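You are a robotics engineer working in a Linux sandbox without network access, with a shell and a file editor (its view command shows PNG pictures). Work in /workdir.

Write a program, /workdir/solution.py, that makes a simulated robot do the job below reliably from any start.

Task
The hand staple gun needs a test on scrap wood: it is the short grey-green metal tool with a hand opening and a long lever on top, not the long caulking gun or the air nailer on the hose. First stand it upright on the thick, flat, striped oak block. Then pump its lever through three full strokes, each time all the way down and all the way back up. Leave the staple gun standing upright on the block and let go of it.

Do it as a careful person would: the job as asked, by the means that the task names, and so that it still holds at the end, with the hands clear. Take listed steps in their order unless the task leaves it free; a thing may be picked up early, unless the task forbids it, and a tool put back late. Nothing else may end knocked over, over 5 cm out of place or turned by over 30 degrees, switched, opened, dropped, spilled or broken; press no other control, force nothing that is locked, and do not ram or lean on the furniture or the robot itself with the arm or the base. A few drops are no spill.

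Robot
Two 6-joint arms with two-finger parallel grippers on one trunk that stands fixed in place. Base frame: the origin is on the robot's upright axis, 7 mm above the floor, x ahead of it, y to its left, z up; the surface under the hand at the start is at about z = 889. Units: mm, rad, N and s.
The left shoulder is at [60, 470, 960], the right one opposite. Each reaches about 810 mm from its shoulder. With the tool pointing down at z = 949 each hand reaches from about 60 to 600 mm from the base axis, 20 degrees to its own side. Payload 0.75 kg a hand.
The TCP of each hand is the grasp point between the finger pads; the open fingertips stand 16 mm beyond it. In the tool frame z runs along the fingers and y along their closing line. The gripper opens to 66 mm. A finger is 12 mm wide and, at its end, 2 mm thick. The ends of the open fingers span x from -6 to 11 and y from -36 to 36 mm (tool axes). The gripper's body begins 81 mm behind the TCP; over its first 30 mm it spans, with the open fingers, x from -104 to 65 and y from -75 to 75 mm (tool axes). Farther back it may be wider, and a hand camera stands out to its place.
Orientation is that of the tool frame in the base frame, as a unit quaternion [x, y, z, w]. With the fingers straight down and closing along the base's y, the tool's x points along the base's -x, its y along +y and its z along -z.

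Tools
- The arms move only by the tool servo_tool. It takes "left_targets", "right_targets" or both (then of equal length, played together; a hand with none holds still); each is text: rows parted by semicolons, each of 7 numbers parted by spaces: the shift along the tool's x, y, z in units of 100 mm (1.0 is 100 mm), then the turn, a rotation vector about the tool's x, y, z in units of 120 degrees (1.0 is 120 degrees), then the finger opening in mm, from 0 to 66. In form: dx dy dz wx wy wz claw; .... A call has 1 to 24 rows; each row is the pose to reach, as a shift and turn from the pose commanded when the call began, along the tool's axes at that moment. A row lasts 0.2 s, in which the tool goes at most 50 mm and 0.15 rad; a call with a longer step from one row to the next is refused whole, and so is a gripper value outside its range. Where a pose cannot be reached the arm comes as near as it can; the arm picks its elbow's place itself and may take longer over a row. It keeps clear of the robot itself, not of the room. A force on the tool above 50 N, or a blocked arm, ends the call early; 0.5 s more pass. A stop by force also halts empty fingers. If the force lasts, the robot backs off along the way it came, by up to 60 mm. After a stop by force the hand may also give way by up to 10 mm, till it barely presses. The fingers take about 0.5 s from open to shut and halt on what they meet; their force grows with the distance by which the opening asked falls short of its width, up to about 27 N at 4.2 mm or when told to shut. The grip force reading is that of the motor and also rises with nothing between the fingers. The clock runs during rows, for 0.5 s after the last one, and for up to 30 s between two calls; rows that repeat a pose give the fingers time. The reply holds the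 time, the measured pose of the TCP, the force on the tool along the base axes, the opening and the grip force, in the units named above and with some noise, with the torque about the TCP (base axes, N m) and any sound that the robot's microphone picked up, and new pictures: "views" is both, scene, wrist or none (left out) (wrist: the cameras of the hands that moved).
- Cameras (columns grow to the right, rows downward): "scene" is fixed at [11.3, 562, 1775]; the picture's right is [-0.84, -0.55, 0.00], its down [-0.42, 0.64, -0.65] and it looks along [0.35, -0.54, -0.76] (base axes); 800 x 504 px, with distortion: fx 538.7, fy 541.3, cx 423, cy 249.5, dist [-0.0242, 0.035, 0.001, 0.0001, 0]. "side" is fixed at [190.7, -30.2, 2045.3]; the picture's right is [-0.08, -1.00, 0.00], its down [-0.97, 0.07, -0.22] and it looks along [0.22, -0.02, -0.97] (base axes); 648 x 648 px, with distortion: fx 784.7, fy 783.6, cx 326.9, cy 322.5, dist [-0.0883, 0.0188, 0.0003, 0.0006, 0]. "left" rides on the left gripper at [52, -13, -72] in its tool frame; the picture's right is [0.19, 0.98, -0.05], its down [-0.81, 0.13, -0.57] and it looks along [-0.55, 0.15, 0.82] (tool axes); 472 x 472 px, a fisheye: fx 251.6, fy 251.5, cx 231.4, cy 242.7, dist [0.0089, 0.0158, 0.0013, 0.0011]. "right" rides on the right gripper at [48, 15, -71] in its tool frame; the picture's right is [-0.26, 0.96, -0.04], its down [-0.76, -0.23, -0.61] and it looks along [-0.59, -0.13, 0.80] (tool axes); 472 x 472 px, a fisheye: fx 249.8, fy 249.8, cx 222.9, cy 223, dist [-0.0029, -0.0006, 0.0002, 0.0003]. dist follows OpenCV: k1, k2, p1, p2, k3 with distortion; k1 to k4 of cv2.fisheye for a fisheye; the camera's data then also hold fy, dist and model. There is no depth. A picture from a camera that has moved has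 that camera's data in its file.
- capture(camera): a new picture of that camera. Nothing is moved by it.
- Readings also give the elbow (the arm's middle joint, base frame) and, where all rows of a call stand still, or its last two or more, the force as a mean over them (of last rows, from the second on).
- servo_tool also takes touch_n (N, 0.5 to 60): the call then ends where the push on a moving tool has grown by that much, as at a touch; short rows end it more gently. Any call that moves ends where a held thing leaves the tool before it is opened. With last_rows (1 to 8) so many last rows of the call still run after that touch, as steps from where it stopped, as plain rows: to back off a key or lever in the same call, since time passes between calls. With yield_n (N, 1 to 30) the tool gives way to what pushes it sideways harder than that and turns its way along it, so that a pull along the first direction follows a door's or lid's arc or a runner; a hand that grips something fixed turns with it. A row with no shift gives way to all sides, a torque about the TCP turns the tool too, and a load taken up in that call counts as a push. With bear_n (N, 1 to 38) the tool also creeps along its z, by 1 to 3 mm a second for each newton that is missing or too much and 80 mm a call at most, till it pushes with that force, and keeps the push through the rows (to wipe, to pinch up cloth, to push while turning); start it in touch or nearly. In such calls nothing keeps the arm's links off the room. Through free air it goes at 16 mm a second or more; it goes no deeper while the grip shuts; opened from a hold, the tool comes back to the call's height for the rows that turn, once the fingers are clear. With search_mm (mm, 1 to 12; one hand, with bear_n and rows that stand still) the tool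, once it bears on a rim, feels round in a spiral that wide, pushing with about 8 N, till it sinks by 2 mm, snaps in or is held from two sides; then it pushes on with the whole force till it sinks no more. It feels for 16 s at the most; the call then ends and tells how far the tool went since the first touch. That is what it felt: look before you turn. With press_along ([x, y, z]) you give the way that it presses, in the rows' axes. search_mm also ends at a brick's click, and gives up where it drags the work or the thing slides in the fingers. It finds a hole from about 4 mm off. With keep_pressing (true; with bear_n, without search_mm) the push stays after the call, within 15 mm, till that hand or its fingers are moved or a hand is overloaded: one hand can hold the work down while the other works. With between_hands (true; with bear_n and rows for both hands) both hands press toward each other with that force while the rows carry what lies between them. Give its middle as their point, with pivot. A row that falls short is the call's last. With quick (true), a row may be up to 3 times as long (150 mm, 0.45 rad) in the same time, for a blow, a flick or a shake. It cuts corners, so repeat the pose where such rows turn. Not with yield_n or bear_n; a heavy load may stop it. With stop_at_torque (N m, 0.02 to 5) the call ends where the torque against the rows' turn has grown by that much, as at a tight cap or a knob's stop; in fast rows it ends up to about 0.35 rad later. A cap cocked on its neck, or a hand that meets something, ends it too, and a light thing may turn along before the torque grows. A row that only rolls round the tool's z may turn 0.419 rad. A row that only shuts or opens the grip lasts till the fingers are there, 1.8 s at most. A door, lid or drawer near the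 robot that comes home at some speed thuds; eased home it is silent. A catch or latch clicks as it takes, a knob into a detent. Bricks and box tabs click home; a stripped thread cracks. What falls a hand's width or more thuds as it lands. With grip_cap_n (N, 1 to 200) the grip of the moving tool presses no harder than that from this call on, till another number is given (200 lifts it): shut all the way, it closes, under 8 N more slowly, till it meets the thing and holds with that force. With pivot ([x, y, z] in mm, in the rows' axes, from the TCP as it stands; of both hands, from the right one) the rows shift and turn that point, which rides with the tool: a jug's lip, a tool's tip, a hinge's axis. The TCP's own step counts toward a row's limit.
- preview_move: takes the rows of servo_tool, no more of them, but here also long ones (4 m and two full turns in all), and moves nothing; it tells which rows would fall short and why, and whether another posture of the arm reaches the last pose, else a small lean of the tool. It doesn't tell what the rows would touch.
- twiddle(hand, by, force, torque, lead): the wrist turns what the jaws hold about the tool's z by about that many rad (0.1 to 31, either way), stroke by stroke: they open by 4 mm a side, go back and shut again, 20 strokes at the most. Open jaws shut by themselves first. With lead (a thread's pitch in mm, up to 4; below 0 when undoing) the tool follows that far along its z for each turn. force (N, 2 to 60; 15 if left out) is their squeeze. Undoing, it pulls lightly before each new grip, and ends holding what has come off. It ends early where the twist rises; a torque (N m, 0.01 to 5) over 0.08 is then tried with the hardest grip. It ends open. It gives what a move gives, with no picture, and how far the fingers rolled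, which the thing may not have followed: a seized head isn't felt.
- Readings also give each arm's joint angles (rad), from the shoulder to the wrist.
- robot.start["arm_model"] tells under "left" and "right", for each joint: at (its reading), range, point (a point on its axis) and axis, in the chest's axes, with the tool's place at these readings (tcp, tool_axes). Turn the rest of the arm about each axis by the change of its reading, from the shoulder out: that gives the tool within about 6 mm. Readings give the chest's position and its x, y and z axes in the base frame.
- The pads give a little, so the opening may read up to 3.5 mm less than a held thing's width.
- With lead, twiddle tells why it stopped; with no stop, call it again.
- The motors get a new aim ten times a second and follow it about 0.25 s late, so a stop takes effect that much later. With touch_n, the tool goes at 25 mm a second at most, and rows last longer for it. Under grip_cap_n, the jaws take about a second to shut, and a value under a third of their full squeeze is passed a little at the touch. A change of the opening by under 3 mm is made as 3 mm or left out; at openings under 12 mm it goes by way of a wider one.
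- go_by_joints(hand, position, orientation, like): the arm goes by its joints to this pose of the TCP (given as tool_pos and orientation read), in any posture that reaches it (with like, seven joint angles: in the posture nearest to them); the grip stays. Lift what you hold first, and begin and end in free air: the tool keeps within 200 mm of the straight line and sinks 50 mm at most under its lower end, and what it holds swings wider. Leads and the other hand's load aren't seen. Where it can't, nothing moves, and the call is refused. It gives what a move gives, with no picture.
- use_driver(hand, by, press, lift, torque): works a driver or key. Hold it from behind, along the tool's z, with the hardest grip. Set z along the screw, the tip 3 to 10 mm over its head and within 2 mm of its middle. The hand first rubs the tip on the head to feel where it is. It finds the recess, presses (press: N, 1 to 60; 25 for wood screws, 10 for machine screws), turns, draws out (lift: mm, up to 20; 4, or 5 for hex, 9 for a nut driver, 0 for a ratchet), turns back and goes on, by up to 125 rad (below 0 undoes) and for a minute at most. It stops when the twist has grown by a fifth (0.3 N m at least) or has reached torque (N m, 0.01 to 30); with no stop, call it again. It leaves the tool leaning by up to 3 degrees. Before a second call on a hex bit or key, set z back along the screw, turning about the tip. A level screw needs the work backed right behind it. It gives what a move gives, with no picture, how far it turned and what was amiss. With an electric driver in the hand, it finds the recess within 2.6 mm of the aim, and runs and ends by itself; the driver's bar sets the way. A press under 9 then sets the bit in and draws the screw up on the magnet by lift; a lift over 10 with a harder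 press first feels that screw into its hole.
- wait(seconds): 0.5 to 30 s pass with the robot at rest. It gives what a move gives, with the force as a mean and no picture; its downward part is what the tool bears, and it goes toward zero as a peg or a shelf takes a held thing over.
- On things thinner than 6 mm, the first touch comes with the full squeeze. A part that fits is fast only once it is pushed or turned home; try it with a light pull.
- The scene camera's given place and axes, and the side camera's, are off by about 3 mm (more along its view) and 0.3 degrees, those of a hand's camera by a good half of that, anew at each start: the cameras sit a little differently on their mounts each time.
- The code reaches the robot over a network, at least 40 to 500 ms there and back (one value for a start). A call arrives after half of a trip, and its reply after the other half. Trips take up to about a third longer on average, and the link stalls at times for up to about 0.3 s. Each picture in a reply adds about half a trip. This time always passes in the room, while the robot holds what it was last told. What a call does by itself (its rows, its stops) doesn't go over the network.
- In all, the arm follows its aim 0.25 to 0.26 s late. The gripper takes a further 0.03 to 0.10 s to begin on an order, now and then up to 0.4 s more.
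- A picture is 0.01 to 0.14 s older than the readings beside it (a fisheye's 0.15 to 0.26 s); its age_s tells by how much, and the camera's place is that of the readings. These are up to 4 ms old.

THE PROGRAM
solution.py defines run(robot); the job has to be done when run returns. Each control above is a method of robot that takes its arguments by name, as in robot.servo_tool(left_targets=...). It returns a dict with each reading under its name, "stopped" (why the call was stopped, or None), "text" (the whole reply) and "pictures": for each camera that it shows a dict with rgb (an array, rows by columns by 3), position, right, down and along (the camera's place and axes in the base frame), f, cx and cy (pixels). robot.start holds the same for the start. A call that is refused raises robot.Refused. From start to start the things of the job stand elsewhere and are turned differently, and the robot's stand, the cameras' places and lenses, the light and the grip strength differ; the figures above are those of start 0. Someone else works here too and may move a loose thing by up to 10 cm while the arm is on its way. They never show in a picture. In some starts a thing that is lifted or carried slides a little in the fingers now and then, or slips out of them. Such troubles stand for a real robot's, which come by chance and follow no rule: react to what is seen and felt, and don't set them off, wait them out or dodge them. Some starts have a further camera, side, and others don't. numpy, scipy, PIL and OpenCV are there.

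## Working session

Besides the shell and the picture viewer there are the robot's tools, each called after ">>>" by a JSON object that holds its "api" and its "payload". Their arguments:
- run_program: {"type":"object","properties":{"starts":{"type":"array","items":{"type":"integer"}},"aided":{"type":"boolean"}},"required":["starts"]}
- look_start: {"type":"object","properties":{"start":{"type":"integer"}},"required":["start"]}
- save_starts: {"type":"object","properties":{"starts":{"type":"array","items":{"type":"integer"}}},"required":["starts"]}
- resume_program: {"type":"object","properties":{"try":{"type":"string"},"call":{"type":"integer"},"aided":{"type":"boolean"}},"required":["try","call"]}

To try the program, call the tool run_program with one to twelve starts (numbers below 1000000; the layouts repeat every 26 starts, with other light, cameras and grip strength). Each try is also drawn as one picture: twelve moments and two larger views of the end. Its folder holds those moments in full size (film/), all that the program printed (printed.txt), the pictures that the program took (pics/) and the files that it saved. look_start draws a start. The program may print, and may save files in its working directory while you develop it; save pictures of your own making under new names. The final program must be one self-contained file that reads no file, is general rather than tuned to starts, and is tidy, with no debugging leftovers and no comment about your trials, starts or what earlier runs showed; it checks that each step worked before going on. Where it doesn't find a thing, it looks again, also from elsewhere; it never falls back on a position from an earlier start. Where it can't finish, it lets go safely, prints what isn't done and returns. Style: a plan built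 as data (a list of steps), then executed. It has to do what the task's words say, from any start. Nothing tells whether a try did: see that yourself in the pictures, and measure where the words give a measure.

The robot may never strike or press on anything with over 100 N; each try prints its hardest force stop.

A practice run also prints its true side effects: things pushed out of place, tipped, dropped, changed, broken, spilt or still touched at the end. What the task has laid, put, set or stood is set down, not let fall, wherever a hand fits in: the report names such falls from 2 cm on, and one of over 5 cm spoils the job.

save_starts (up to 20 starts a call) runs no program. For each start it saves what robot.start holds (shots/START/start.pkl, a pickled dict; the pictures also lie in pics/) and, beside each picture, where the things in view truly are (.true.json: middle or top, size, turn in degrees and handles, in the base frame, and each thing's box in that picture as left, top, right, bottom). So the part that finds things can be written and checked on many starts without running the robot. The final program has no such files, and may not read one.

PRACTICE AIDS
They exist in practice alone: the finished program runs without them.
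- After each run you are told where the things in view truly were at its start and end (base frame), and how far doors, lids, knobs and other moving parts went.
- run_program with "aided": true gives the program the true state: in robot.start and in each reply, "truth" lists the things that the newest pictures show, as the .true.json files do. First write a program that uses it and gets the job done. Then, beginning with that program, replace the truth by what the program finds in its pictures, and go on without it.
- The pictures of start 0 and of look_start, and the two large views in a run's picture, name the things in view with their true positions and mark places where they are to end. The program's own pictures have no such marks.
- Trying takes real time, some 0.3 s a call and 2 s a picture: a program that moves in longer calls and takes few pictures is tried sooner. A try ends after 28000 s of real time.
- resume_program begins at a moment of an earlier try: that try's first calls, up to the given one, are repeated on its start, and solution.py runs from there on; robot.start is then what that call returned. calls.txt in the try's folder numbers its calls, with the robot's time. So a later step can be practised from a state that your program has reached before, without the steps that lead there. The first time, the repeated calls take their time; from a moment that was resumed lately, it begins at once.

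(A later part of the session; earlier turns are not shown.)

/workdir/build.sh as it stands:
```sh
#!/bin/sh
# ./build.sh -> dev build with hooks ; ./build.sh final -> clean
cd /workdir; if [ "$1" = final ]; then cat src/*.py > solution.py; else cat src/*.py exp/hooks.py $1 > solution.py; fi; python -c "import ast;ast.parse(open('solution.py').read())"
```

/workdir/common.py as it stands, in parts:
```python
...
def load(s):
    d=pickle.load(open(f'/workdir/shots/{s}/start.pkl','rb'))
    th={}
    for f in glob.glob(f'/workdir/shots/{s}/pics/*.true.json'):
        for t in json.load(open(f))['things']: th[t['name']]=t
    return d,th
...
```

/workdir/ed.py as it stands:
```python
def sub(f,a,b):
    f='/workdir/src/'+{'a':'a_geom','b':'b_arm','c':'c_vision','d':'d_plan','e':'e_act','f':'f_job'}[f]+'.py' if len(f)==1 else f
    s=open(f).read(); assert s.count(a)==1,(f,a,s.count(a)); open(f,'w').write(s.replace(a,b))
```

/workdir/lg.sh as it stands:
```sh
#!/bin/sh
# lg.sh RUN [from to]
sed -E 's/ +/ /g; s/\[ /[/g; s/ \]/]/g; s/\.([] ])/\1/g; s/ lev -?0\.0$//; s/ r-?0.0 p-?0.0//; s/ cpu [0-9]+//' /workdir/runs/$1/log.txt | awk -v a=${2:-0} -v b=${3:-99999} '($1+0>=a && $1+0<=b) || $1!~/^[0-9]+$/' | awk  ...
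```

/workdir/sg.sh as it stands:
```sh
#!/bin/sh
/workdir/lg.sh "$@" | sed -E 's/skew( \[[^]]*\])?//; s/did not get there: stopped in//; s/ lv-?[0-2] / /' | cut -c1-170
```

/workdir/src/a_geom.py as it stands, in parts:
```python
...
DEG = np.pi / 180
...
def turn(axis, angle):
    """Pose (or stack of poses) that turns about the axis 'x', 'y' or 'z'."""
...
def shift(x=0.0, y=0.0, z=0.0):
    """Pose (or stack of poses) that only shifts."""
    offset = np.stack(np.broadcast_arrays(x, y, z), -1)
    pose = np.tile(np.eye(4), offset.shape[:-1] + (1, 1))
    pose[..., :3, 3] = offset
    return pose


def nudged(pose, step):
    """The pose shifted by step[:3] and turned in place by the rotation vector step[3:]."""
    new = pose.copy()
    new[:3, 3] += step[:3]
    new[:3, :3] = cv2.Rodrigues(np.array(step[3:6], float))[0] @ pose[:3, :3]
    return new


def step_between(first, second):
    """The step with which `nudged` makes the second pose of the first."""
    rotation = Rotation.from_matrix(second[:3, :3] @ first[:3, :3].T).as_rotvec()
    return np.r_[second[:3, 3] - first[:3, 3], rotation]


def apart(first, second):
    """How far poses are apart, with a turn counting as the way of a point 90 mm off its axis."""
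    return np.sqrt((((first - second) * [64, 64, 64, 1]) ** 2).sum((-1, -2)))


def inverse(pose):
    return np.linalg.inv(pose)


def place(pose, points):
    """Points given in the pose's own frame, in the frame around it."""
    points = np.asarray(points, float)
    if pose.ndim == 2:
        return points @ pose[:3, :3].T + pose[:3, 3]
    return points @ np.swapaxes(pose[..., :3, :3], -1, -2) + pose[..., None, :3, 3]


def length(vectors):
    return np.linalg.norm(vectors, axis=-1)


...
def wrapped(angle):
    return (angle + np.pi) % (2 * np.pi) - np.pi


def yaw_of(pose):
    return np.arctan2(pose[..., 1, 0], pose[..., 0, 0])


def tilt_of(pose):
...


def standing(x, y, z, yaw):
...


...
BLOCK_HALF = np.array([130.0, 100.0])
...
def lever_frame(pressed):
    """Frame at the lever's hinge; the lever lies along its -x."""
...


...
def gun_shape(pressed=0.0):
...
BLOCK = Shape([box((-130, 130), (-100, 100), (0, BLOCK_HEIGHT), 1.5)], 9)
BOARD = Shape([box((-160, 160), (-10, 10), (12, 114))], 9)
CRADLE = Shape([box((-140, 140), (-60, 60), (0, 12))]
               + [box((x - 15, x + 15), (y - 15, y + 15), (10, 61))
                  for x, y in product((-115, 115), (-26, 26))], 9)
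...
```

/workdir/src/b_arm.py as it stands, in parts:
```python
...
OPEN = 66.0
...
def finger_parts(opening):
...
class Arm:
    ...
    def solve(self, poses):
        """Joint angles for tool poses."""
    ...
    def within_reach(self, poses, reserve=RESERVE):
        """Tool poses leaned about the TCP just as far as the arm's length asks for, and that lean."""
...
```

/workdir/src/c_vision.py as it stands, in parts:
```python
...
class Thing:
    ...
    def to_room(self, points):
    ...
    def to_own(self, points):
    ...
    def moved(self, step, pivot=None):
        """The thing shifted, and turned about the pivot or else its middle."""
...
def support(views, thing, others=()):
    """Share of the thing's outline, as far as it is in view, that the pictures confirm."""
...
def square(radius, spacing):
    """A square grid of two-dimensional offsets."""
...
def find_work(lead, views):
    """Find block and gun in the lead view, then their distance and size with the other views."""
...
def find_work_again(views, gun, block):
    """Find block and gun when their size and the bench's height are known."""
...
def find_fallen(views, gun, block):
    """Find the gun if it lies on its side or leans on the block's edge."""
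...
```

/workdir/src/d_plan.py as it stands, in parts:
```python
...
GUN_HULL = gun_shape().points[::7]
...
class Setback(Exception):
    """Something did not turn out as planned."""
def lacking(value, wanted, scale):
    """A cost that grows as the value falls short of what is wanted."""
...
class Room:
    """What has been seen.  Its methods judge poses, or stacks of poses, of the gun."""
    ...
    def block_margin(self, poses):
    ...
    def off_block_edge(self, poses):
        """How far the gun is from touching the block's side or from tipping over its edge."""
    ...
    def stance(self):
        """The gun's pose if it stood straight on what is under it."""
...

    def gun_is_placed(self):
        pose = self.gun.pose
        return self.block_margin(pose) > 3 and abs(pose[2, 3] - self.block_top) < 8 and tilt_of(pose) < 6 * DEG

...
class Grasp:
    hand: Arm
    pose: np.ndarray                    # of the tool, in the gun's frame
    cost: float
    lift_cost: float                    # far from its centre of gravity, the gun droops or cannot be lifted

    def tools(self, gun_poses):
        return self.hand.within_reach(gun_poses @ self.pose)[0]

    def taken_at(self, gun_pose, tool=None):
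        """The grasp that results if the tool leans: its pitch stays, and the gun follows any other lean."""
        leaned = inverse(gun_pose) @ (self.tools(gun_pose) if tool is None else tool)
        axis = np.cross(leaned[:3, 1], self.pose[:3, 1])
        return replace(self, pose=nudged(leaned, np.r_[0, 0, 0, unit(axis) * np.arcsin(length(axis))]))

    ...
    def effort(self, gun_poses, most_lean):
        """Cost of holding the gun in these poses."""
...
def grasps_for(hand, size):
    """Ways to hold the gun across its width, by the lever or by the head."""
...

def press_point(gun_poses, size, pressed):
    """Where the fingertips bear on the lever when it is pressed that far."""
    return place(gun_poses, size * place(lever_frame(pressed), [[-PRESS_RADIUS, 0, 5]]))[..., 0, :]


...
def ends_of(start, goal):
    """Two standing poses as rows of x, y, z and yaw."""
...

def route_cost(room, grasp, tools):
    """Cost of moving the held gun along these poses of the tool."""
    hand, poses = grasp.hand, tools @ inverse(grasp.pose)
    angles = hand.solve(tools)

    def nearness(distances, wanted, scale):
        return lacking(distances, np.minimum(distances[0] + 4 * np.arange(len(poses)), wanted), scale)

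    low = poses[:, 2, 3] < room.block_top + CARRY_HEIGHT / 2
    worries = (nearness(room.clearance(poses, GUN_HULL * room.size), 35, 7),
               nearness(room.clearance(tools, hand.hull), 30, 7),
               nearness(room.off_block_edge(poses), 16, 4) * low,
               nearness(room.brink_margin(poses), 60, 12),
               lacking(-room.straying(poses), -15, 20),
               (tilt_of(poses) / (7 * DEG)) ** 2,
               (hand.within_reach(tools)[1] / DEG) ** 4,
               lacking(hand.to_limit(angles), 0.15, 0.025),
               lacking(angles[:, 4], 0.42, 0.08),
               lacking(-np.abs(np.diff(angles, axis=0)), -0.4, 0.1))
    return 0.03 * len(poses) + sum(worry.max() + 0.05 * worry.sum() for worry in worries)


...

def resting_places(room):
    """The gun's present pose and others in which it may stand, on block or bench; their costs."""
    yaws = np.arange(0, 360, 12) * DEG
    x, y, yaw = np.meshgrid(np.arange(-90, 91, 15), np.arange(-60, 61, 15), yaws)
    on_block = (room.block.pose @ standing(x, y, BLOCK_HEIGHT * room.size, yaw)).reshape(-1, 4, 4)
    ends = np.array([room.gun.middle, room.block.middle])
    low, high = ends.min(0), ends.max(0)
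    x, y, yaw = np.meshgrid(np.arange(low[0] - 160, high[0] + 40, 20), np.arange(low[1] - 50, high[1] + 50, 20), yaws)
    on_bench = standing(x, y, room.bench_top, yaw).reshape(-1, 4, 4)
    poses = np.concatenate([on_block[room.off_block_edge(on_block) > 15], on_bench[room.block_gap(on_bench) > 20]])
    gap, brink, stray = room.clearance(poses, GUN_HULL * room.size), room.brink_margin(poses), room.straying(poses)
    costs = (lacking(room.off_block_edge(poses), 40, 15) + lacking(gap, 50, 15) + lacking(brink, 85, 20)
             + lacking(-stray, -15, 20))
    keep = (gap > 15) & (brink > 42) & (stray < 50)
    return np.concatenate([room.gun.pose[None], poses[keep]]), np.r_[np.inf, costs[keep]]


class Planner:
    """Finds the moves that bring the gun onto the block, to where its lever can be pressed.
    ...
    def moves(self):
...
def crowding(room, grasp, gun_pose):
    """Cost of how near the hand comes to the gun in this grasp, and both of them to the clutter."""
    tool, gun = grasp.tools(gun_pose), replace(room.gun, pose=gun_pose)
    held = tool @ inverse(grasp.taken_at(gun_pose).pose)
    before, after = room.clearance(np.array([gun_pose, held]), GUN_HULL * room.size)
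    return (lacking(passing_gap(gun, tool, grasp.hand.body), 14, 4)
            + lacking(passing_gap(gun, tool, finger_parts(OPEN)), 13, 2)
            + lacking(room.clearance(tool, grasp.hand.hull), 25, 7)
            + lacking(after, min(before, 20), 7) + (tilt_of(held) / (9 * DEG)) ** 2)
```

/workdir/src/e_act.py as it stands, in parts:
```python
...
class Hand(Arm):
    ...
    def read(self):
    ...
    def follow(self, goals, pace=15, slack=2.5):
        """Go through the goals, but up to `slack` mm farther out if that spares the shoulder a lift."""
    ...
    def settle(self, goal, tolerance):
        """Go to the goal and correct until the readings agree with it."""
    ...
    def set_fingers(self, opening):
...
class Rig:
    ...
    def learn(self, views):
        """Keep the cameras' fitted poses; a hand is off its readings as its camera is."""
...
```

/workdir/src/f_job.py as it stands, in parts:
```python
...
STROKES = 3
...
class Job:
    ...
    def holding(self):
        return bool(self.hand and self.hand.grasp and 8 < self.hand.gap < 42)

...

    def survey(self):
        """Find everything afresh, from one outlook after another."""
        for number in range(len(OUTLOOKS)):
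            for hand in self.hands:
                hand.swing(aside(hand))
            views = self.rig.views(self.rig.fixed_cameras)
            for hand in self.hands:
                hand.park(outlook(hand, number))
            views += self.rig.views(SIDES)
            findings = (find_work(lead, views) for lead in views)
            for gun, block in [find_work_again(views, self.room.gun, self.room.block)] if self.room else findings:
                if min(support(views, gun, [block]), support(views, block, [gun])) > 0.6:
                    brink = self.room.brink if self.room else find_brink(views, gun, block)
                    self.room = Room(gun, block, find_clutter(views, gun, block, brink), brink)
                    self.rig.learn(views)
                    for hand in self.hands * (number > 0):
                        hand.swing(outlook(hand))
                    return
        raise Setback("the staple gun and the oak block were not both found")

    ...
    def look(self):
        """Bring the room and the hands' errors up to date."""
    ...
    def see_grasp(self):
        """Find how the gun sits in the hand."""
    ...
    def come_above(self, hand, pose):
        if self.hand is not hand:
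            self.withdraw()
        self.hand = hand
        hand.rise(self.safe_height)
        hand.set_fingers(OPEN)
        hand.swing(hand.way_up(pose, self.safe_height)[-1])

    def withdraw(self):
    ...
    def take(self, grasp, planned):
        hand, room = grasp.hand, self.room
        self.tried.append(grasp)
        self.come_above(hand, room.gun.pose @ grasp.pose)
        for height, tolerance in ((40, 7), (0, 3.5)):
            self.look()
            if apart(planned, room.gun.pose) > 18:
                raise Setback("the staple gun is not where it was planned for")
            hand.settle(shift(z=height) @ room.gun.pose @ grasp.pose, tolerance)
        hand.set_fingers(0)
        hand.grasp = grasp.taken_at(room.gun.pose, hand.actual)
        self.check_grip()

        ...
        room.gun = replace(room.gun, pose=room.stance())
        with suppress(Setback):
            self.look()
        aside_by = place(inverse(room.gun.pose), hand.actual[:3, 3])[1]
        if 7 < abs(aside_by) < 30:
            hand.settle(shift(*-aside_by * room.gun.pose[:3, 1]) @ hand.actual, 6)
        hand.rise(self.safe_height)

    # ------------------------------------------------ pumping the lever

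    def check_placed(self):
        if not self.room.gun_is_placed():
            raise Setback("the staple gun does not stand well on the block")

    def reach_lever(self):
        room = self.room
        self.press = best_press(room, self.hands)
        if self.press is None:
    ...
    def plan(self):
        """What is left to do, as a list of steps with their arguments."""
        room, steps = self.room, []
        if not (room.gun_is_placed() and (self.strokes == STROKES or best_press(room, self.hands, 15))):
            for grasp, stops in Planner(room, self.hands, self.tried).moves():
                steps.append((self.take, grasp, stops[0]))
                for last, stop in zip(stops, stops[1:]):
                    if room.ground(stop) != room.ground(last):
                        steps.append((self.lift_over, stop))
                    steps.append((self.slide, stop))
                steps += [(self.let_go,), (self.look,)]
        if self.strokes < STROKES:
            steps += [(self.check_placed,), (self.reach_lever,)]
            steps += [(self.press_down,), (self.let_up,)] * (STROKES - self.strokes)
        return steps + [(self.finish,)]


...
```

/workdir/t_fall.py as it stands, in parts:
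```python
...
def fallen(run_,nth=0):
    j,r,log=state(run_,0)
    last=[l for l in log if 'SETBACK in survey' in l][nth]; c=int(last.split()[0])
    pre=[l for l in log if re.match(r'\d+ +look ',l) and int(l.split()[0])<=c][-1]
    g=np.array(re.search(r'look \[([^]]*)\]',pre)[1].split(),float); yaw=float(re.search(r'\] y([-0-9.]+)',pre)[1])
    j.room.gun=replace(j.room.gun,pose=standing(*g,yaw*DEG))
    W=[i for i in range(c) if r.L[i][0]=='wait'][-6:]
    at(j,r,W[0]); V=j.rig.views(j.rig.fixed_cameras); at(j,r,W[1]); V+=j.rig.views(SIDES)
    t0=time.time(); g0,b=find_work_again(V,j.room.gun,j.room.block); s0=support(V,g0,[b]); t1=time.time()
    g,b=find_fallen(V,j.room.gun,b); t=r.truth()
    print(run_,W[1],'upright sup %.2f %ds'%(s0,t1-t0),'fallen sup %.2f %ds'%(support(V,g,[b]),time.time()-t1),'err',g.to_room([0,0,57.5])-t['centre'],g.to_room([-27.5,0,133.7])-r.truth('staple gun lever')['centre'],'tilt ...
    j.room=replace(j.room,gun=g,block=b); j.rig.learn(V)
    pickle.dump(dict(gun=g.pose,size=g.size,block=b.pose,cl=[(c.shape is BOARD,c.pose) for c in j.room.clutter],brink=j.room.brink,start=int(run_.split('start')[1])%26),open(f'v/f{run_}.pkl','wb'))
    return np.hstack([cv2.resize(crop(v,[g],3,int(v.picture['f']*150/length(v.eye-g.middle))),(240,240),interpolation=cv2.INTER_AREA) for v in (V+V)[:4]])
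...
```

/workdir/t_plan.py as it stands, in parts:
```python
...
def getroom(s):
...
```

```bash
cd /workdir && cp -r src old/src_v7 && sed -i "s/(g.middle-j.room.gun.middle).round())/(g.middle-j.room.gun.middle).round(),flush=True)/" t_fall.py && time python t_fall.py 032_start656 032_start667 025_start373 024_start271; cat t_plan.py t_syn.py
```

```text
032_start656 75 upright sup 0.45 17s fallen sup 0.78 108s err [ 3.25 -6.22  4.17] [ 3.98 -4.75  4.34] tilt 72 72 off [-30. -43. -38.]
032_start667 69 upright sup 0.51 16s fallen sup 0.77 109s err [-2.55  0.5   1.24] [-3.63 -0.28  0.69] tilt 91 90 off [ 49.  33. -60.]
025_start373 269 upright sup 0.37 12s fallen sup 0.85 75s err [ 2.6   3.87 -2.47] [ 2.47  2.91 -2.61] tilt 90 90 off [-10.  64. -68.]
024_start271 78 upright sup 0.44 11s fallen sup 0.81 77s err [ 4.85 -2.87 -2.22] [ 5.14 -2.12 -1.87] tilt 20 20 off [-52.  76. -15.]
from dev import *
def getroom(s):
    d,th=load(s); w=pickle.load(open(f'v/w{s}.pkl','rb')); z=w['size']
    return Room(Thing(gun_shape(),'steel',w['gun'],z),Thing(BLOCK,'wood',w['block'],z),[Thing(BOARD if b else CRADLE,'wood',p,z) for b,p in w['cl']],w['brink']),[Arm(d,h) for h in SIDES]
def gname(g): return '%s%s x%d p%d%s'%(g.hand.side[0].upper(),'',g.pose[0,3],round(np.arcsin(g.pose[0,2])/DEG),'f' if g.pose[1,1]<0 else '')
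def one(s):
    room,hands=getroom(s%100)
    if s>=100:
        r=np.random.default_rng(s)
        while True:
            g=room.gun.moved([*r.uniform(-70,70,2),0,0,0,r.uniform(-3.14,3.14)])
            if room.block_gap(g.pose)>15 and room.clearance(g.pose,GUN_HULL*room.size)>15 and place(inverse(room.brink),g.to_room(FOOTPRINT))[:,0].min()>0: break
        room=replace(room,gun=g)
    t0=time.time(); im=np.full((300,470,3),255,np.uint8)
    px=lambda p:np.stack([(450-p[...,1])*.45,(950-p[...,0])*.45],-1).astype(np.int32)
    for t in [room.block,*room.clutter]:
        for u,v in px(t.to_room(t.shape.points)): cv2.circle(im,(int(u),int(v)),1,(0,0,200) if t.shape is BOARD else (60,130,180),-1)
    cv2.polylines(im,[px(place(room.brink,[[0,-500,0],[0,800,0]]))],0,(200,200,0))
    def dg(P,c,w=1):
        cv2.polylines(im,[px(place(P,FOOTPRINT[[0,1,-1,-2]]*room.size))],1,c,w)
        if w>1: cv2.circle(im,tuple(int(k) for k in px(place(P,[70,0,0]))),5,c,-1)
    o=f'{s}:'; here=room.gun.pose
    try:
        mv=Planner(room,hands).moves(); o+=f' {time.time()-t0:.0f}s'
        for g,S in mv:
            o+=f' | {gname(g)} d{g.hand.leverage(S[0]@g.pose):.0f} ln{g.hand.within_reach(S[0]@g.pose)[1]/DEG:.0f} cr{crowding(room,g,S[0]):.1f}'
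            for A,B in zip(S,S[1:]):
                if apart(A,B)<1: continue
                hop=B[2,3]>A[2,3]+20; c,R=(lift_route if hop else slide_route)(room,g,A,B); R=R@inverse(g.pose)
                o+=f' {"H" if hop else "s"}{apart(A,B):.0f}/c{c:.1f}/t{tilt_of(R).max()/DEG:.0f}'
                for Q in R[::2]: dg(Q,(160,160,255) if hop else (255,200,200) if g.hand.side=='left' else (180,230,180))
            here=S[-1]
        for g,S in mv: dg(S[-1],(255,0,0) if g.hand.side=='left' else (0,140,0),2)
        p=best_press(replace(room,gun=replace(room.gun,pose=here)),hands)
        o+=f' | m{room.block_margin(here):.0f} press {p.hand.side[0]} {p.pitch/DEG:.0f} {p.roll/DEG:.0f} c{p.cost(here[None],room)[0]:.1f}'
    except Setback as e: o+=' FAIL'
    dg(room.gun.pose,(0,0,0),2)
    return o,im
if __name__=='__main__':
    from multiprocessing import Pool
    ss=[int(x) for x in sys.argv[1:]] or list(range(26)); ims=[]
    for o,im in Pool(2).imap(one,ss): print(o,flush=True); ims.append(im)
    mont(ims,5,'v/a.png',0.8,ss)
from t_plan import *
import t_plan
def synth(n):
    r=np.random.default_rng(n); room,hands=getroom(n%26); B=room.brink
    for _ in range(500):
        o,_h=getroom(int(r.integers(26))) if _%20==0 else (o,0)
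        rel=place(inverse(o.brink),o.gun.pose[:3,3]); own=place(inverse(B),room.gun.pose[:3,3])
        p=place(B,[rel[0]*room.size/o.size+r.normal()*10,own[1]+r.normal()*30,0])
        g=replace(room.gun,pose=standing(*p[:2],room.bench_top,r.uniform(-3.14,3.14)))
        if room.block_gap(g.pose)>25 and room.clearance(g.pose,GUN_HULL*room.size)>20 and place(inverse(B),g.to_room(FOOTPRINT))[:,0].min()>5: break
    else: g=room.gun
    T=shift(r.normal()*15,r.normal()*40,r.normal()*15); mv=lambda t:replace(t,pose=T@t.pose)
    return Room(mv(g),mv(room.block),[mv(c) for c in room.clutter],T@B),hands
def run1(n):
    rh=synth(n); g0=t_plan.getroom; t_plan.getroom=lambda s:rh
    try: o,im=one(0)
    finally: t_plan.getroom=g0
    room=rh[0]; cv2.putText(im,str(n),(5,20),0,0.6,(0,0,0),2)
    return n,'%d L%d g%d,%d y%d b%d,%d z%d'%(n,n%26,*room.gun.pose[:2,3],yaw_of(room.gun.pose)/DEG,*room.block.pose[:3,3])+o[1:],im
if __name__=='__main__':
    from multiprocessing import Pool
    import re
    N=range(*map(int,sys.argv[1].split('-'))) if '-' in sys.argv[1] else map(int,sys.argv[1:]); bad=[]; k=0
    with open('v/syn.txt','w') as f:
      for n,o,im in Pool(2).imap(run1,N):
        k+=1; print(o,file=f,flush=True); c=[float(x) for x in re.findall(r'(?:/c|cr)([0-9.]+|inf)',o)]
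        if 'FAIL' in o or max(c)>8 or '-' not in sys.argv[1]: print(o[:230]); bad.append(im)
    print(k,len(bad))
    if bad: bad=(bad+[bad[0]*0]*2)[:min(9,(len(bad)+2)//3*3)]; cv2.imwrite('v/a.png',np.vstack([np.hstack(bad[i:i+3]) for i in range(0,len(bad),3)]))
real	4m35.696s
user	8m53.568s
sys	0m1.978s
```

```bash
cd /workdir && cat > /tmp/e.py <<'EOF'
import sys; sys.path.insert(0,'/workdir')
from ed import *
sub('d','''    def gun_is_placed(self):''','''    def headroom(self, poses, points):
        """Height over bench and block of a body that is given by its points."""
        points = place(poses, points)
        over_block = (np.abs(self.block.to_own(points)[..., :2]) < BLOCK_HALF).all(-1)
        return (points[..., 2] - np.where(over_block, self.block_top, self.bench_top)).min(-1)

    def gun_is_placed(self):''')
sub('d','''    lift_cost: float                    # far from its centre of gravity, the gun droops or cannot be lifted
''','''    lift_cost: float                    # far from its centre of gravity, the gun droops or cannot be lifted
    opening: float = OPEN
''')
sub('d','''def press_point(''','''def side_grasps_for(hand, gun):
    """Ways to hold a gun that lies on its side: by the lever, across its thickness."""
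    downward = lever_frame(0) @ turn("x", np.sign(gun.pose[2, 1]) * np.pi / 2)
    for radius, pitch, roll in product((75, 100, 125), np.arange(-48, 49, 16) * DEG, (0, np.pi)):
        pose = downward @ shift(-radius) @ turn("y", pitch) @ turn("z", roll) @ shift(z=-9)
        pose[:3, 3] *= gun.size
        yield Grasp(hand, pose, (pitch / (30 * DEG)) ** 2 + radius / 50, np.inf, 34.0)


def press_point(''')
sub('d','''def route_cost(room, grasp, tools):
    """Cost of moving the held gun along these poses of the tool."""''','''def route_cost(room, grasp, tools, tilts=0.0):
    """Cost of moving the held gun along these poses of the tool, in which it is meant to have those tilts."""''')
sub('d','''               (tilt_of(poses) / (7 * DEG)) ** 2,''','''               ((tilt_of(poses) - tilts) / (7 * DEG)) ** 2,''')
sub('d','''def resting_places(room):''','''def righting_route(room, grasp, lying):
    """The way to draw a fallen gun to that pose and tip it onto its base there: cost and tool poses."""
    corners = room.gun.pose, lying, standing(*lying[:2, 3], 0, yaw_of(lying))
    poses = np.array([nudged(first, share * step_between(first, last))
                      for first, last in zip(corners, corners[1:]) for share in np.linspace(0, 1, 14)])
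    poses = shift(z=-room.headroom(poses, gun_shape().points * room.size)) @ poses
    tools, jumps = grasp.tools(poses), np.abs(np.diff(poses[:, 2, 3]))
    return (route_cost(room, grasp, tools, tilt_of(poses)) + lacking(-jumps.max(), -8, 6)
            + lacking(room.headroom(tools, np.vstack(grasp.hand.body)).min(), 25, 5)
            + lacking(room.off_block_edge(poses[-1]), 16, 4) + apart(lying, room.gun.pose) / 15), tools


def best_righting(room, hands):
    """The grasp in which to take a fallen gun, and the pose from which to tip it up."""
    gun, options = room.gun, []
    for hand in hands:
        for grasp in side_grasps_for(hand, gun) if tilt_of(gun.pose) > 45 * DEG else grasps_for(hand, gun.size):
            cost = grasp.cost + grasp.effort(gun.pose, 32 * DEG) + crowding(room, grasp, gun.pose)
            if cost < 30:
                for offset, angle in product(square(70, 35).reshape(-1, 2), np.arange(-60, 61, 20) * DEG):
                    held, lying = grasp.taken_at(gun.pose), gun.moved([*offset, 0, 0, 0, angle])
                    options.append((cost + righting_route(room, held, lying)[0], held, lying))
    cost, *best = min(options, key=itemgetter(0), default=[np.inf])
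    if cost > 60:
        raise Setback("the staple gun has fallen over where it cannot be stood up")
    return best


def resting_places(room):''')
sub('d','''finger_parts(OPEN)), 13, 2)''','''finger_parts(grasp.opening)), grasp.opening / 5, 2)''')
sub('d','''(tilt_of(held) / (9 * DEG)) ** 2)''','''(tilt_of(inverse(gun_pose) @ held) / (9 * DEG)) ** 2)''')
EOF
python /tmp/e.py
cat > t_right.py <<'EOF'
from t_plan import *
def plot(room,hands,name):
    t0=time.time(); im=np.full((300,470,3),255,np.uint8)
    px=lambda p:np.stack([(450-p[...,1])*.45,(950-p[...,0])*.45],-1).astype(np.int32)
    def dots(P,c):
        for u,v in px(P): cv2.circle(im,(int(u),int(v)),1,c,-1)
    for t in [room.block,*room.clutter]: dots(t.to_room(t.shape.points),(0,0,200) if t.shape is BOARD else (60,130,180))
    cv2.polylines(im,[px(place(room.brink,[[0,-500,0],[0,800,0]]))],0,(200,200,0))
    o=name; cv2.putText(im,name,(5,20),0,0.6,(0,0,0),2)
    try:
        g,ly=best_righting(room,hands); c,T=righting_route(room,g,ly); P=T@inverse(g.pose)
        dots(place(T[-1],g.hand.hull),(200,200,200)); dots(place(ly,GUN_HULL*room.size),(255,150,150)); dots(place(P[-1],gun_shape().points*room.size),(0,160,0))
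        A=g.hand.solve(T)
        o+=' %s x%d c%.1f+%.1f+%.1f+%.1f lean%d mv%d yaw%d bend%d'%(g.hand.side[0],g.pose[0,3],g.cost,g.effort(room.gun.pose,32*DEG),crowding(room,g,room.gun.pose),c,g.hand.within_reach(room.gun.pose@g.pose)[1]/DEG,length(place(ly,gun_shape().middle)-place(room.gun.pose,gun_shape().middle)),wrapped(yaw_of(ly)-yaw_of(room.gun.pose))/DEG,A[:,4].min()/DEG)
    except Setback: o+=' FAIL'
    dots(room.gun.to_room(gun_shape().points),(0,0,0))
    return o+' %ds'%(time.time()-t0),im
def one(n):
    if 'start' in n:
        w=pickle.load(open(f'v/f{n}.pkl','rb')); z=w['size']; _,hands=getroom(w['start'])
        return plot(Room(Thing(gun_shape(),'steel',w['gun'],z),Thing(BLOCK,'wood',w['block'],z),[Thing(BOARD if b else CRADLE,'wood',p,z) for b,p in w['cl']],w['brink']),hands,n)
    k=int(n); room,hands=getroom(k%26); r=np.random.default_rng(k)
    for g,S in Planner(room,hands).moves():
        if len(S)==4: A,B=S[1],S[2]
    E=ends_of(A,B)
    for _ in range(2000):
        P=standing(*(E[0]+r.uniform(0,1)*(E[1]-E[0])+r.normal(size=4)*[15,15,0,.3])); sg=r.choice([-1,1])
        P=P@shift(y=-sg*15)@turn('x',sg*r.uniform(65,115)*DEG)@shift(y=sg*15); P=shift(z=-room.headroom(P,gun_shape().points*room.size))@P
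        com=lambda Q:place(shift(z=-room.headroom(Q,gun_shape().points*room.size))@Q,[10,0,55])[2]
        if all(com(P@shift(10,0,55)@turn(a,s*4*DEG)@shift(-10,0,-55))>com(P)-0.3 for a in 'xz' for s in (-1,1)) and place(inverse(room.brink),place(P,[10,0,55]))[0]>10: break
    return plot(replace(room,gun=replace(room.gun,pose=P)),hands,n)
if __name__=='__main__':
    from multiprocessing import Pool
    ims=[]
    for o,im in Pool(2).imap(one,sys.argv[1:]): print(o,flush=True); ims.append(im)
    ims=(ims+[ims[0]*0]*3)[:(len(ims)+3)//4*4]; cv2.imwrite('v/a.png',cv2.resize(np.vstack([np.hstack(ims[i:i+4]) for i in range(0,len(ims),4)]),None,fx=.7,fy=.7,interpolation=cv2.INTER_AREA))
EOF
time python t_right.py 032_start656 032_start667 025_start373 024_start271 $(seq 0 15)
```

```text
multiprocessing.pool.RemoteTraceback: 
"""
Traceback (most recent call last):
  File "/workdir/t_right.py", line 21, in one
    return plot(Room(Thing(gun_shape(),'steel',w['gun'],z),Thing(BLOCK,'wood',w['block'],z),[Thing(BOARD if b else CRADLE,'wood',p,z) for b,p in w['cl']],w['brink']),hands,n)
  File "/workdir/t_right.py", line 11, in plot
    g,ly=best_righting(room,hands); c,T=righting_route(room,g,ly); P=T@inverse(g.pose)
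         ~~~~~~~~~~~~~^^^^^^^^^^^^
  File "/workdir/src/d_plan.py", line 315, in best_righting
    options.append((cost + righting_route(room, held, lying)[0], held, lying))
                           ~~~~~~~~~~~~~~^^^^^^^^^^^^^^^^^^^
  File "/workdir/src/d_plan.py", line 296, in righting_route
    corners = room.gun.pose, lying, standing(*lying[:2, 3], 0, yaw_of(lying))
                                              ~~~~~^^^^^^^
TypeError: 'Thing' object is not subscriptable
"""

The above exception was the direct cause of the following exception:

Traceback (most recent call last):
  File "/workdir/t_right.py", line 35, in <module>
    for o,im in Pool(2).imap(one,sys.argv[1:]): print(o,flush=True); ims.append(im)
                ~~~~~~~~~~~~^^^^^^^^^^^^^^^^^^
TypeError: 'Thing' object is not subscriptable

real	0m0.554s
user	0m0.618s
sys	0m0.132s
```

```bash
cd /workdir && cat > /tmp/e.py <<'EOF'
import sys,re; sys.path.insert(0,'/workdir')
from ed import *
s=open('/workdir/src/d_plan.py').read()
old=s[s.index('def best_righting'):s.index('def resting_places')]
sub('d',old,'''def best_righting(room, hands):
    """The grasp in which to take a fallen gun, and the pose from which to tip it up."""
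    gun, best = room.gun, (60, None, None)
    poses = [gun.moved([*offset, 0, 0, 0, angle]).pose
             for offset, angle in product(square(70, 35).reshape(-1, 2), np.arange(-80, 81, 20) * DEG)]
    for hand in hands:
        for grasp in side_grasps_for(hand, gun) if tilt_of(gun.pose) > 45 * DEG else grasps_for(hand, gun.size):
            taking = grasp.cost + grasp.effort(gun.pose, 32 * DEG) + crowding(room, grasp, gun.pose)
            grasp = grasp.taken_at(gun.pose)
            for pose, cost in zip(poses, taking + apart(poses, gun.pose) / 15):
                if cost < best[0]:
                    best = min(best, (cost + righting_route(room, grasp, pose)[0], grasp, pose), key=itemgetter(0))
    if best[1] is None:
        raise Setback("the staple gun has fallen over where it cannot be stood up")
    return best[1:]


''')
sub('d',''' + apart(lying, room.gun.pose) / 15), tools''','''), tools''')
EOF
python /tmp/e.py; time python t_right.py 032_start656 032_start667 025_start373 024_start271 $(seq 0 15)
```

```text
032_start656 l x-65 c3.6+0.5+1.2+0.8 lean0 mv0 yaw0 bend35 0s
032_start667 l x-67 c2.8+0.0+14.6+0.9 lean0 mv72 yaw20 bend28 10s
025_start373 FAIL 8s
024_start271 l x14 c0.1+0.2+0.0+1.0 lean0 mv49 yaw-20 bend83 9s
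0 l x-77 c2.8+11.0+28.1+3.9 lean14 mv68 yaw40 bend25 6s
1 r x-46 c2.3+0.0+0.0+0.9 lean0 mv35 yaw-20 bend70 14s
2 FAIL 1s
3 r x-47 c2.3+0.0+0.0+0.8 lean0 mv3 yaw-40 bend39 22s
4 l x-74 c5.1+1.2+0.0+0.9 lean0 mv35 yaw0 bend24 5s
5 r x-25 c1.8+0.0+0.0+0.8 lean0 mv38 yaw-40 bend29 6s
6 l x-44 c2.3+1.5+0.0+1.9 lean0 mv51 yaw-40 bend50 3s
7 r x-70 c3.6+0.0+0.0+0.9 lean0 mv33 yaw-20 bend57 4s
8 r x-72 c3.6+0.0+0.0+0.8 lean0 mv36 yaw-20 bend28 23s
9 FAIL 3s
10 r x-46 c3.1+6.7+45.5+1.5 lean7 mv66 yaw-40 bend25 1s
11 FAIL 0s
12 l x-20 c2.6+0.4+12.1+8.4 lean0 mv98 yaw20 bend32 2s
13 l x-23 c1.8+3.6+10.3+1.8 lean5 mv34 yaw-20 bend56 1s
14 r x-27 c2.6+0.0+0.0+0.8 lean0 mv51 yaw-40 bend26 10s
15 r x-25 c1.5+0.0+0.0+2.2 lean0 mv35 yaw0 bend87 1s
real	1m56.908s
user	3m45.930s
sys	0m0.670s
```

View /workdir/v/a.png

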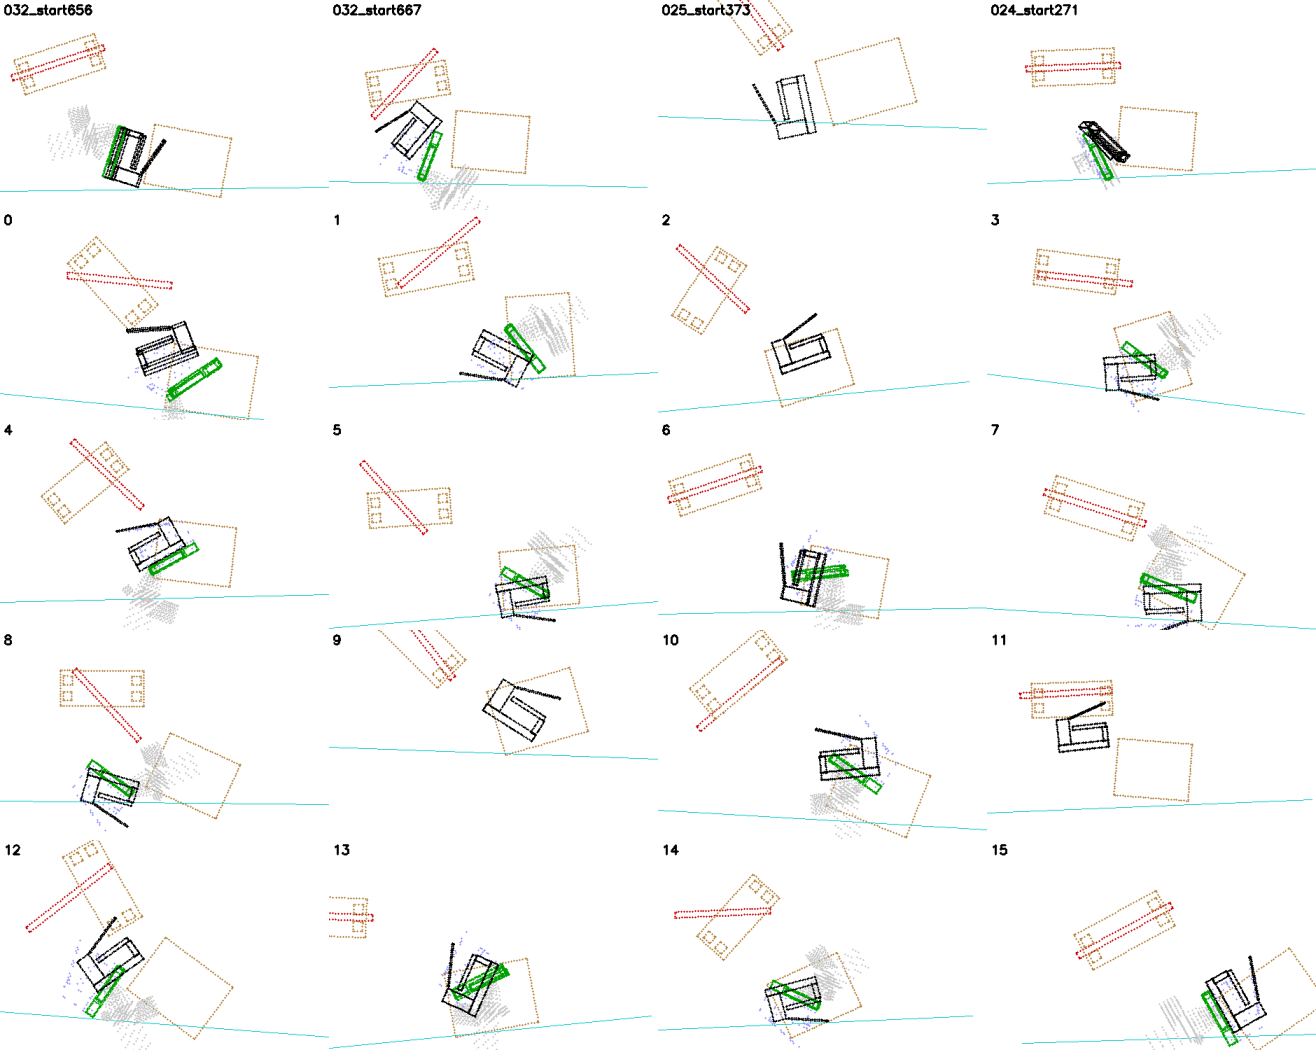

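```bash
cd /workdir && cat > /tmp/e.py <<'EOF'
import sys,re; sys.path.insert(0,'/workdir')
from ed import *
sub('f','''            findings = (find_work(lead, views) for lead in views)
            for gun, block in [find_work_again(views, self.room.gun, self.room.block)] if self.room else findings:
''','''            for gun, block in self.findings(views):
''')
sub('f','''    def survey(self):''','''    def findings(self, views):
        """Gun and block as they may stand or lie, the likeliest way first."""
        if self.room:
            gun, block = find_work_again(views, self.room.gun, self.room.block)
            yield gun, block
            yield find_fallen(views, self.room.gun, block)
        else:
            found = []
            for lead in views:
                gun, block = find_work(lead, views)
                yield gun, block
                found.append((support(views, gun) + support(views, block), gun, block))
            yield find_fallen(views, *max(found, key=itemgetter(0))[1:])

    def survey(self):''')
sub('f','''                    self.rig.learn(views)
                    for hand in self.hands * (number > 0):''','''                    if not self.room.gun_has_fallen():
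                        self.room.gun = replace(gun, pose=self.room.stance())
                    self.rig.learn(views)
                    for hand in self.hands * (number > 0):''')
sub('d','''    def gun_is_placed(self):
        pose = self.gun.pose
        return self.block_margin(pose) > 3 and abs(pose[2, 3] - self.block_top) < 8 and tilt_of(pose) < 6 * DEG
''','''    def gun_has_fallen(self):
        return tilt_of(self.gun.pose) > 6 * DEG

    def gun_is_placed(self):
        pose = self.gun.pose
        return self.block_margin(pose) > 3 and abs(pose[2, 3] - self.block_top) < 8 and not self.gun_has_fallen()
''')
sub('f','''        self.come_above(hand, room.gun.pose @ grasp.pose)
''','''        self.come_above(hand, room.gun.pose @ grasp.pose)
        hand.set_fingers(grasp.opening)
''')
sub('f','''    # ------------------------------------------------ pumping the lever
''','''    def stand_up(self, lying):
        """Tip the held gun back onto its base, open the hand and draw it back."""
        room, hand = self.room, self.hand
        with suppress(Setback):
            for _ in range(4):
                with suppress(Stopped):
                    hand.follow(righting_route(room, hand.grasp, lying)[1], 7)
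                self.see_grasp()
                lying = room.gun.pose
                if not room.gun_has_fallen():
                    break
        opening, hand.grasp = hand.grasp.opening, None
        hand.set_fingers(opening)
        hand.settle(hand.actual @ shift(z=-50), 12)

    # ------------------------------------------------ pumping the lever
''')
sub('f','''        self.withdraw()
        self.look()
        self.check_placed()
''','''        self.withdraw()
        self.look()
        self.check_placed()
        if self.strokes < STROKES:
            raise Setback("the lever has yet to be pumped")
''')
sub('f','''        room, steps = self.room, []
''','''        room, steps = self.room, []
        if room.gun_has_fallen():
            grasp, lying = best_righting(room, self.hands)
            return [(self.take, grasp, room.gun.pose), (self.stand_up, lying), (self.finish,)]
''')
sub('f','8 < self.hand.gap < 42','4 < self.hand.gap < 42')
EOF
python /tmp/e.py; grep -h "g[0-9] " runs/03[12]*/log.txt | grep -oE " g[0-9] " | sort | uniq -c; ./sg.sh 032_start656 55 70
```

```text
   1107  g0 
      1  g2 
55 mv l z1096.1 d231 L17 F-8,0,-5 g40 | T [446 43 945] y162.0 t72
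56 mv l z1097.0 d230 L16 F-12,2,-6 g0 
56 !! SETBACK in lift_over the staple gun is not in the hand
56 STEP get_clear
56 STEP set_down
56 !! SETBACK in set_down the staple gun is not in the hand
56 STEP set_down
56 !! SETBACK in set_down the staple gun is not in the hand
56 STEP set_down
56 !! SETBACK in set_down the staple gun is not in the hand
56 STEP let_go
57 mv l z1098.2 d230 L15 F-10,3,-6 g66 
62 !! SETBACK in look the staple gun or the block is not where it was
62 look [473.4 61.6 918] y155.6 err [27.4 18.6 28.5] -6.4 sup sc0.27/56 si0.17/29 le0.13/65 ri0.31/53 blk 0.91 lv4  
63 mv l z1123.7 e-1,0,2 d221 L24 F-6,0,-8 g66 
64 mv l z1300.0 e-2,0,1 d231 L4 F8,0,11 g66 
66 mv l z1222.0 e-1,-2,2 d252 L2 F9,0,13 g66 
67 mv r z1220.6 e-1,0,1 d257 L4 F8,1,11 g66 
```

```bash
cd /workdir && ./build.sh && sed -n 60,68p runs/032_start656/calls.txt | cut -c1-100; sed -n 55,62p runs/032_start667/calls.txt | cut -c1-100
```

```text
60 109.0 s capture
61 109.4 s capture
62 109.8 s capture
63 117.5 s servo_tool
64 121.5 s servo_tool
65 122.6 s go_by_joints
66 127.2 s servo_tool
67 131.8 s servo_tool
68 133.1 s wait
55 101.2 s servo_tool
56 102.5 s servo_tool
57 106.7 s servo_tool
58 110.7 s servo_tool
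59 111.7 s go_by_joints
60 117.1 s servo_tool
61 122.5 s servo_tool
62 123.7 s wait
```

>>> {"api": "resume_program", "payload": {"try": "032_start656", "call": 65, "aided": true}}

```text
start 656: the program ran to its end; ended at 485 s after 245 calls; force stops 0; side effects: none; picture: runs/033_start656/film.png
truly, at the start (base frame, mm): staple gun middle [535.0, 210.0, 969.0], turned 152.0 degrees; oak worktop offcut middle [436.0, -141.0, 932.0], turned -100.0 degrees; staple gun lever middle [559.0, 197.0, 1044.0], turned to -0.0 degrees (shut 0.0, open 24.0)
truly, at the end (base frame, mm): staple gun middle [443.0, -112.0, 1007.0], turned 117.0 degrees; oak worktop offcut middle [436.0, -141.0, 932.0], turned -100.0 degrees; staple gun lever middle [455.0, -136.0, 1081.0], turned to -0.0 degrees (shut 0.0, open 24.0)
truly, parts that move: staple gun lever turns from 0 (shut) to 24 (open) degrees: -0 at the start, -0 to 24 on the way, -0 at the end; caulking gun rod slides from 0 (shut) to 132 (open) mm: 0 at the start, 0 to 0 on the way, 0 at the end; caulking gun trigger turns from 0 (shut) to 24 (open) degrees: -0 at the start, -0 to -0 on the way, -0 at the end; nailer safety nose slides from 0 (shut) to 8 (open) mm: -0 at the start, -0 to -0 on the way, -0 at the end; marking bench drawer slides from 0 (shut) to 312 (open) mm: 0 at the start, 0 to 0 on the way, 0 at the end; nailer trigger slides from 0 (shut) to 7 (open) mm: -0 at the start, -0 to -0 on the way, -0 at the end; nailer magazine slides from 0 (shut) to 107 (open) mm: 0 at the start, 0 to 0 on the way, 0 at the end; nailer magazine catch slides from 0 (shut) to 3 (open) mm: -0 at the start, -0 to -0 on the way, -0 at the end
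46 finish gun does not stand well on the block
```

```bash
cd /workdir && ./sg.sh 033_start656 0 60
```

```text
0 STEP get_clear
1 mv l z1224.1 e0,-4,4 d250 L0 F9,-1,14 g66 | T [446 43 945] y162.0 t72
2 mv r z1222.9 e0,0,3 d250 L1 F9,0,12 g66 
6 mv l z1301.8 e-2,0,3 d226 L4 F-1,0,-11 g66 
8 mv r z1302.1 e-3,-1,3 d226 L4 F-3,-1,-8 g66 
12 look [464 87.6 925.3] y161.9 r-54.7 p-0.3 err [1.6 -6 -3.2] -0.1 sup sc0.55/76 si0.69/119 le0.74/60 ri0.79/29 blk 0.82  
12 STEP take L x-65 p-30 [464 87.6 925.3 161.9]
13 mv l z1117.8 e0,0,-5 d164 L12 F-23,0,-8 g66 
14 mv l z1118.1 d164 L11 F-25,0,-9 g34 
19 look [464.5 88.3 925.3] y162.0 r-54.7 p-0.3 err [2.1 -5.3 -3.2] 0.0 sup sc0.65/68 si0.77/70 le0.78/116 ri0.80/29 blk 0.84  
20 mv l z1013.0 e-1,2,-1 d172 L5 F2,0,6 g34 
25 look [464.4 89 925.3] y162.0 r-54.7 p-0.3 err [2 -4.6 -3.2] -0.0 sup sc0.59/27 si0.74/48 le0.80/75 ri0.71/16 blk 0.86  
26 mv l z974.7 e-2,0,0 d187 L13 F11,0,6 g34 
27 mv l z974.4 d187 L13 F5,0,1 g11 | T [446 42 945] y161.0 t72
27 STEP stand_up [464 87.6 925.3 161.9]
29 mv l z1056.6 e0,-1,9 d190 L4 F4,0,6 g11 | T [463 97 970] y160.0 t2
34 look [465.3 91.6 908.6] y159.6 r-0.4 p-0.4 err [2.5 -5.9 -5.7] -0.4 sup sc0.80/48 si0.73/36 le0.71/46 ri0.77/39 blk 0.88  | T [463 97 970] y160.0 t1
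35 mv l z1050.7 d190 L4 F0,0,-1 g34 | T [463 98 969] y160.0 t0
36 mv l z1042.3 e1,-1,-1 d204 L25 F17,3,-6 g34 
36 STEP finish
37 mv l z1185.2 e4,1,-5 d197 L27 F-1,-1,-8 g34 
38 mv l z1185.4 d197 L27 F-2,0,0 g66 
40 mv l z1298.2 e0,-1,-1 d230 L8 F1,0,-8 g66 
46 look [466.4 93.2 908.6] y160.1 r-0.4 p-0.4 err [3.7 -5.3 -4.7] 0.1 sup sc0.79/65 si0.67/46 le0.82/42 ri0.81/54 blk 0.90  
46 !! SETBACK in finish the staple gun does not stand well on the block
46 STEP get_clear
47 mv l z1221.2 e-1,-1,1 d249 L3 F9,-2,14 g66 
48 mv r z1220.2 e0,1,0 d251 L4 F9,0,12 g66 
52 mv l z1298.7 e-3,2,0 d227 L7 F-3,1,-10 g66 
54 mv r z1298.9 e-4,-1,0 d228 L7 F-3,0,-8 g66 
58 look [466.4 93.1 906.3] y160.1 err [3.4 -4.9 -7] 0.1 sup sc0.85/64 si0.74/49 le0.84/41 ri0.81/53 blk 0.93  
58 STEP take L x18 p-56f [466.4 93.1 906.3 160.1]
59 mv l z1109.4 e-1,2,1 d256 L1 F1,0,7 g66 
```

>>> {"api": "resume_program", "payload": {"try": "032_start667", "call": 59, "aided": true}}

```text
start 667: the program ran to its end; ended at 608 s after 337 calls; force stops 0; side effects: shelf board tipped; shelf board was pushed out of place; picture: runs/034_start667/film.png
truly, at the start (base frame, mm): staple gun middle [505.0, 235.0, 834.0], turned -57.0 degrees; oak worktop offcut middle [501.0, -65.0, 798.0], turned -95.0 degrees; staple gun lever middle [491.0, 256.0, 904.0], turned to -0.0 degrees (shut 0.0, open 24.0); nailer safety nose middle [624.0, -133.0, 808.0], slid to -0.0 (shut 0.0, open 7.0)
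truly, at the end (base frame, mm): staple gun middle [475.0, -59.0, 868.0], turned 97.0 degrees; oak worktop offcut middle [501.0, -65.0, 798.0], turned -95.0 degrees; staple gun lever middle [478.0, -84.0, 939.0], turned to -0.0 degrees (shut 0.0, open 24.0)
truly, parts that move: staple gun lever turns from 0 (shut) to 24 (open) degrees: -0 at the start, -0 to 24 on the way, -0 at the end; nailer safety nose slides from 0 (shut) to 7 (open) mm: -0 at the start, -0 to -0 on the way, -0 at the end; nailer magazine slides from 0 (shut) to 101 (open) mm: 0 at the start, 0 to 0 on the way, 0 at the end; nailer magazine catch slides from 0 (shut) to 3 (open) mm: -0 at the start, -0 to -0 on the way, -0 at the end; marking bench drawer slides from 0 (shut) to 294 (open) mm: 0 at the start, 0 to 0 on the way, 0 at the end; caulking gun trigger turns from 0 (shut) to 24 (open) degrees: -0 at the start, -0 to -0 on the way, -0 at the end; nailer trigger slides from 0 (shut) to 6 (open) mm: -0 at the start, -0 to -0 on the way, -0 at the end; iron heat dial turns from 0 (shut) to 270 (open) degrees: 0 at the start, 0 to 0 on the way, 0 at the end
29 take the left hand is held up / 88 finish gun does not stand well on the block
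```

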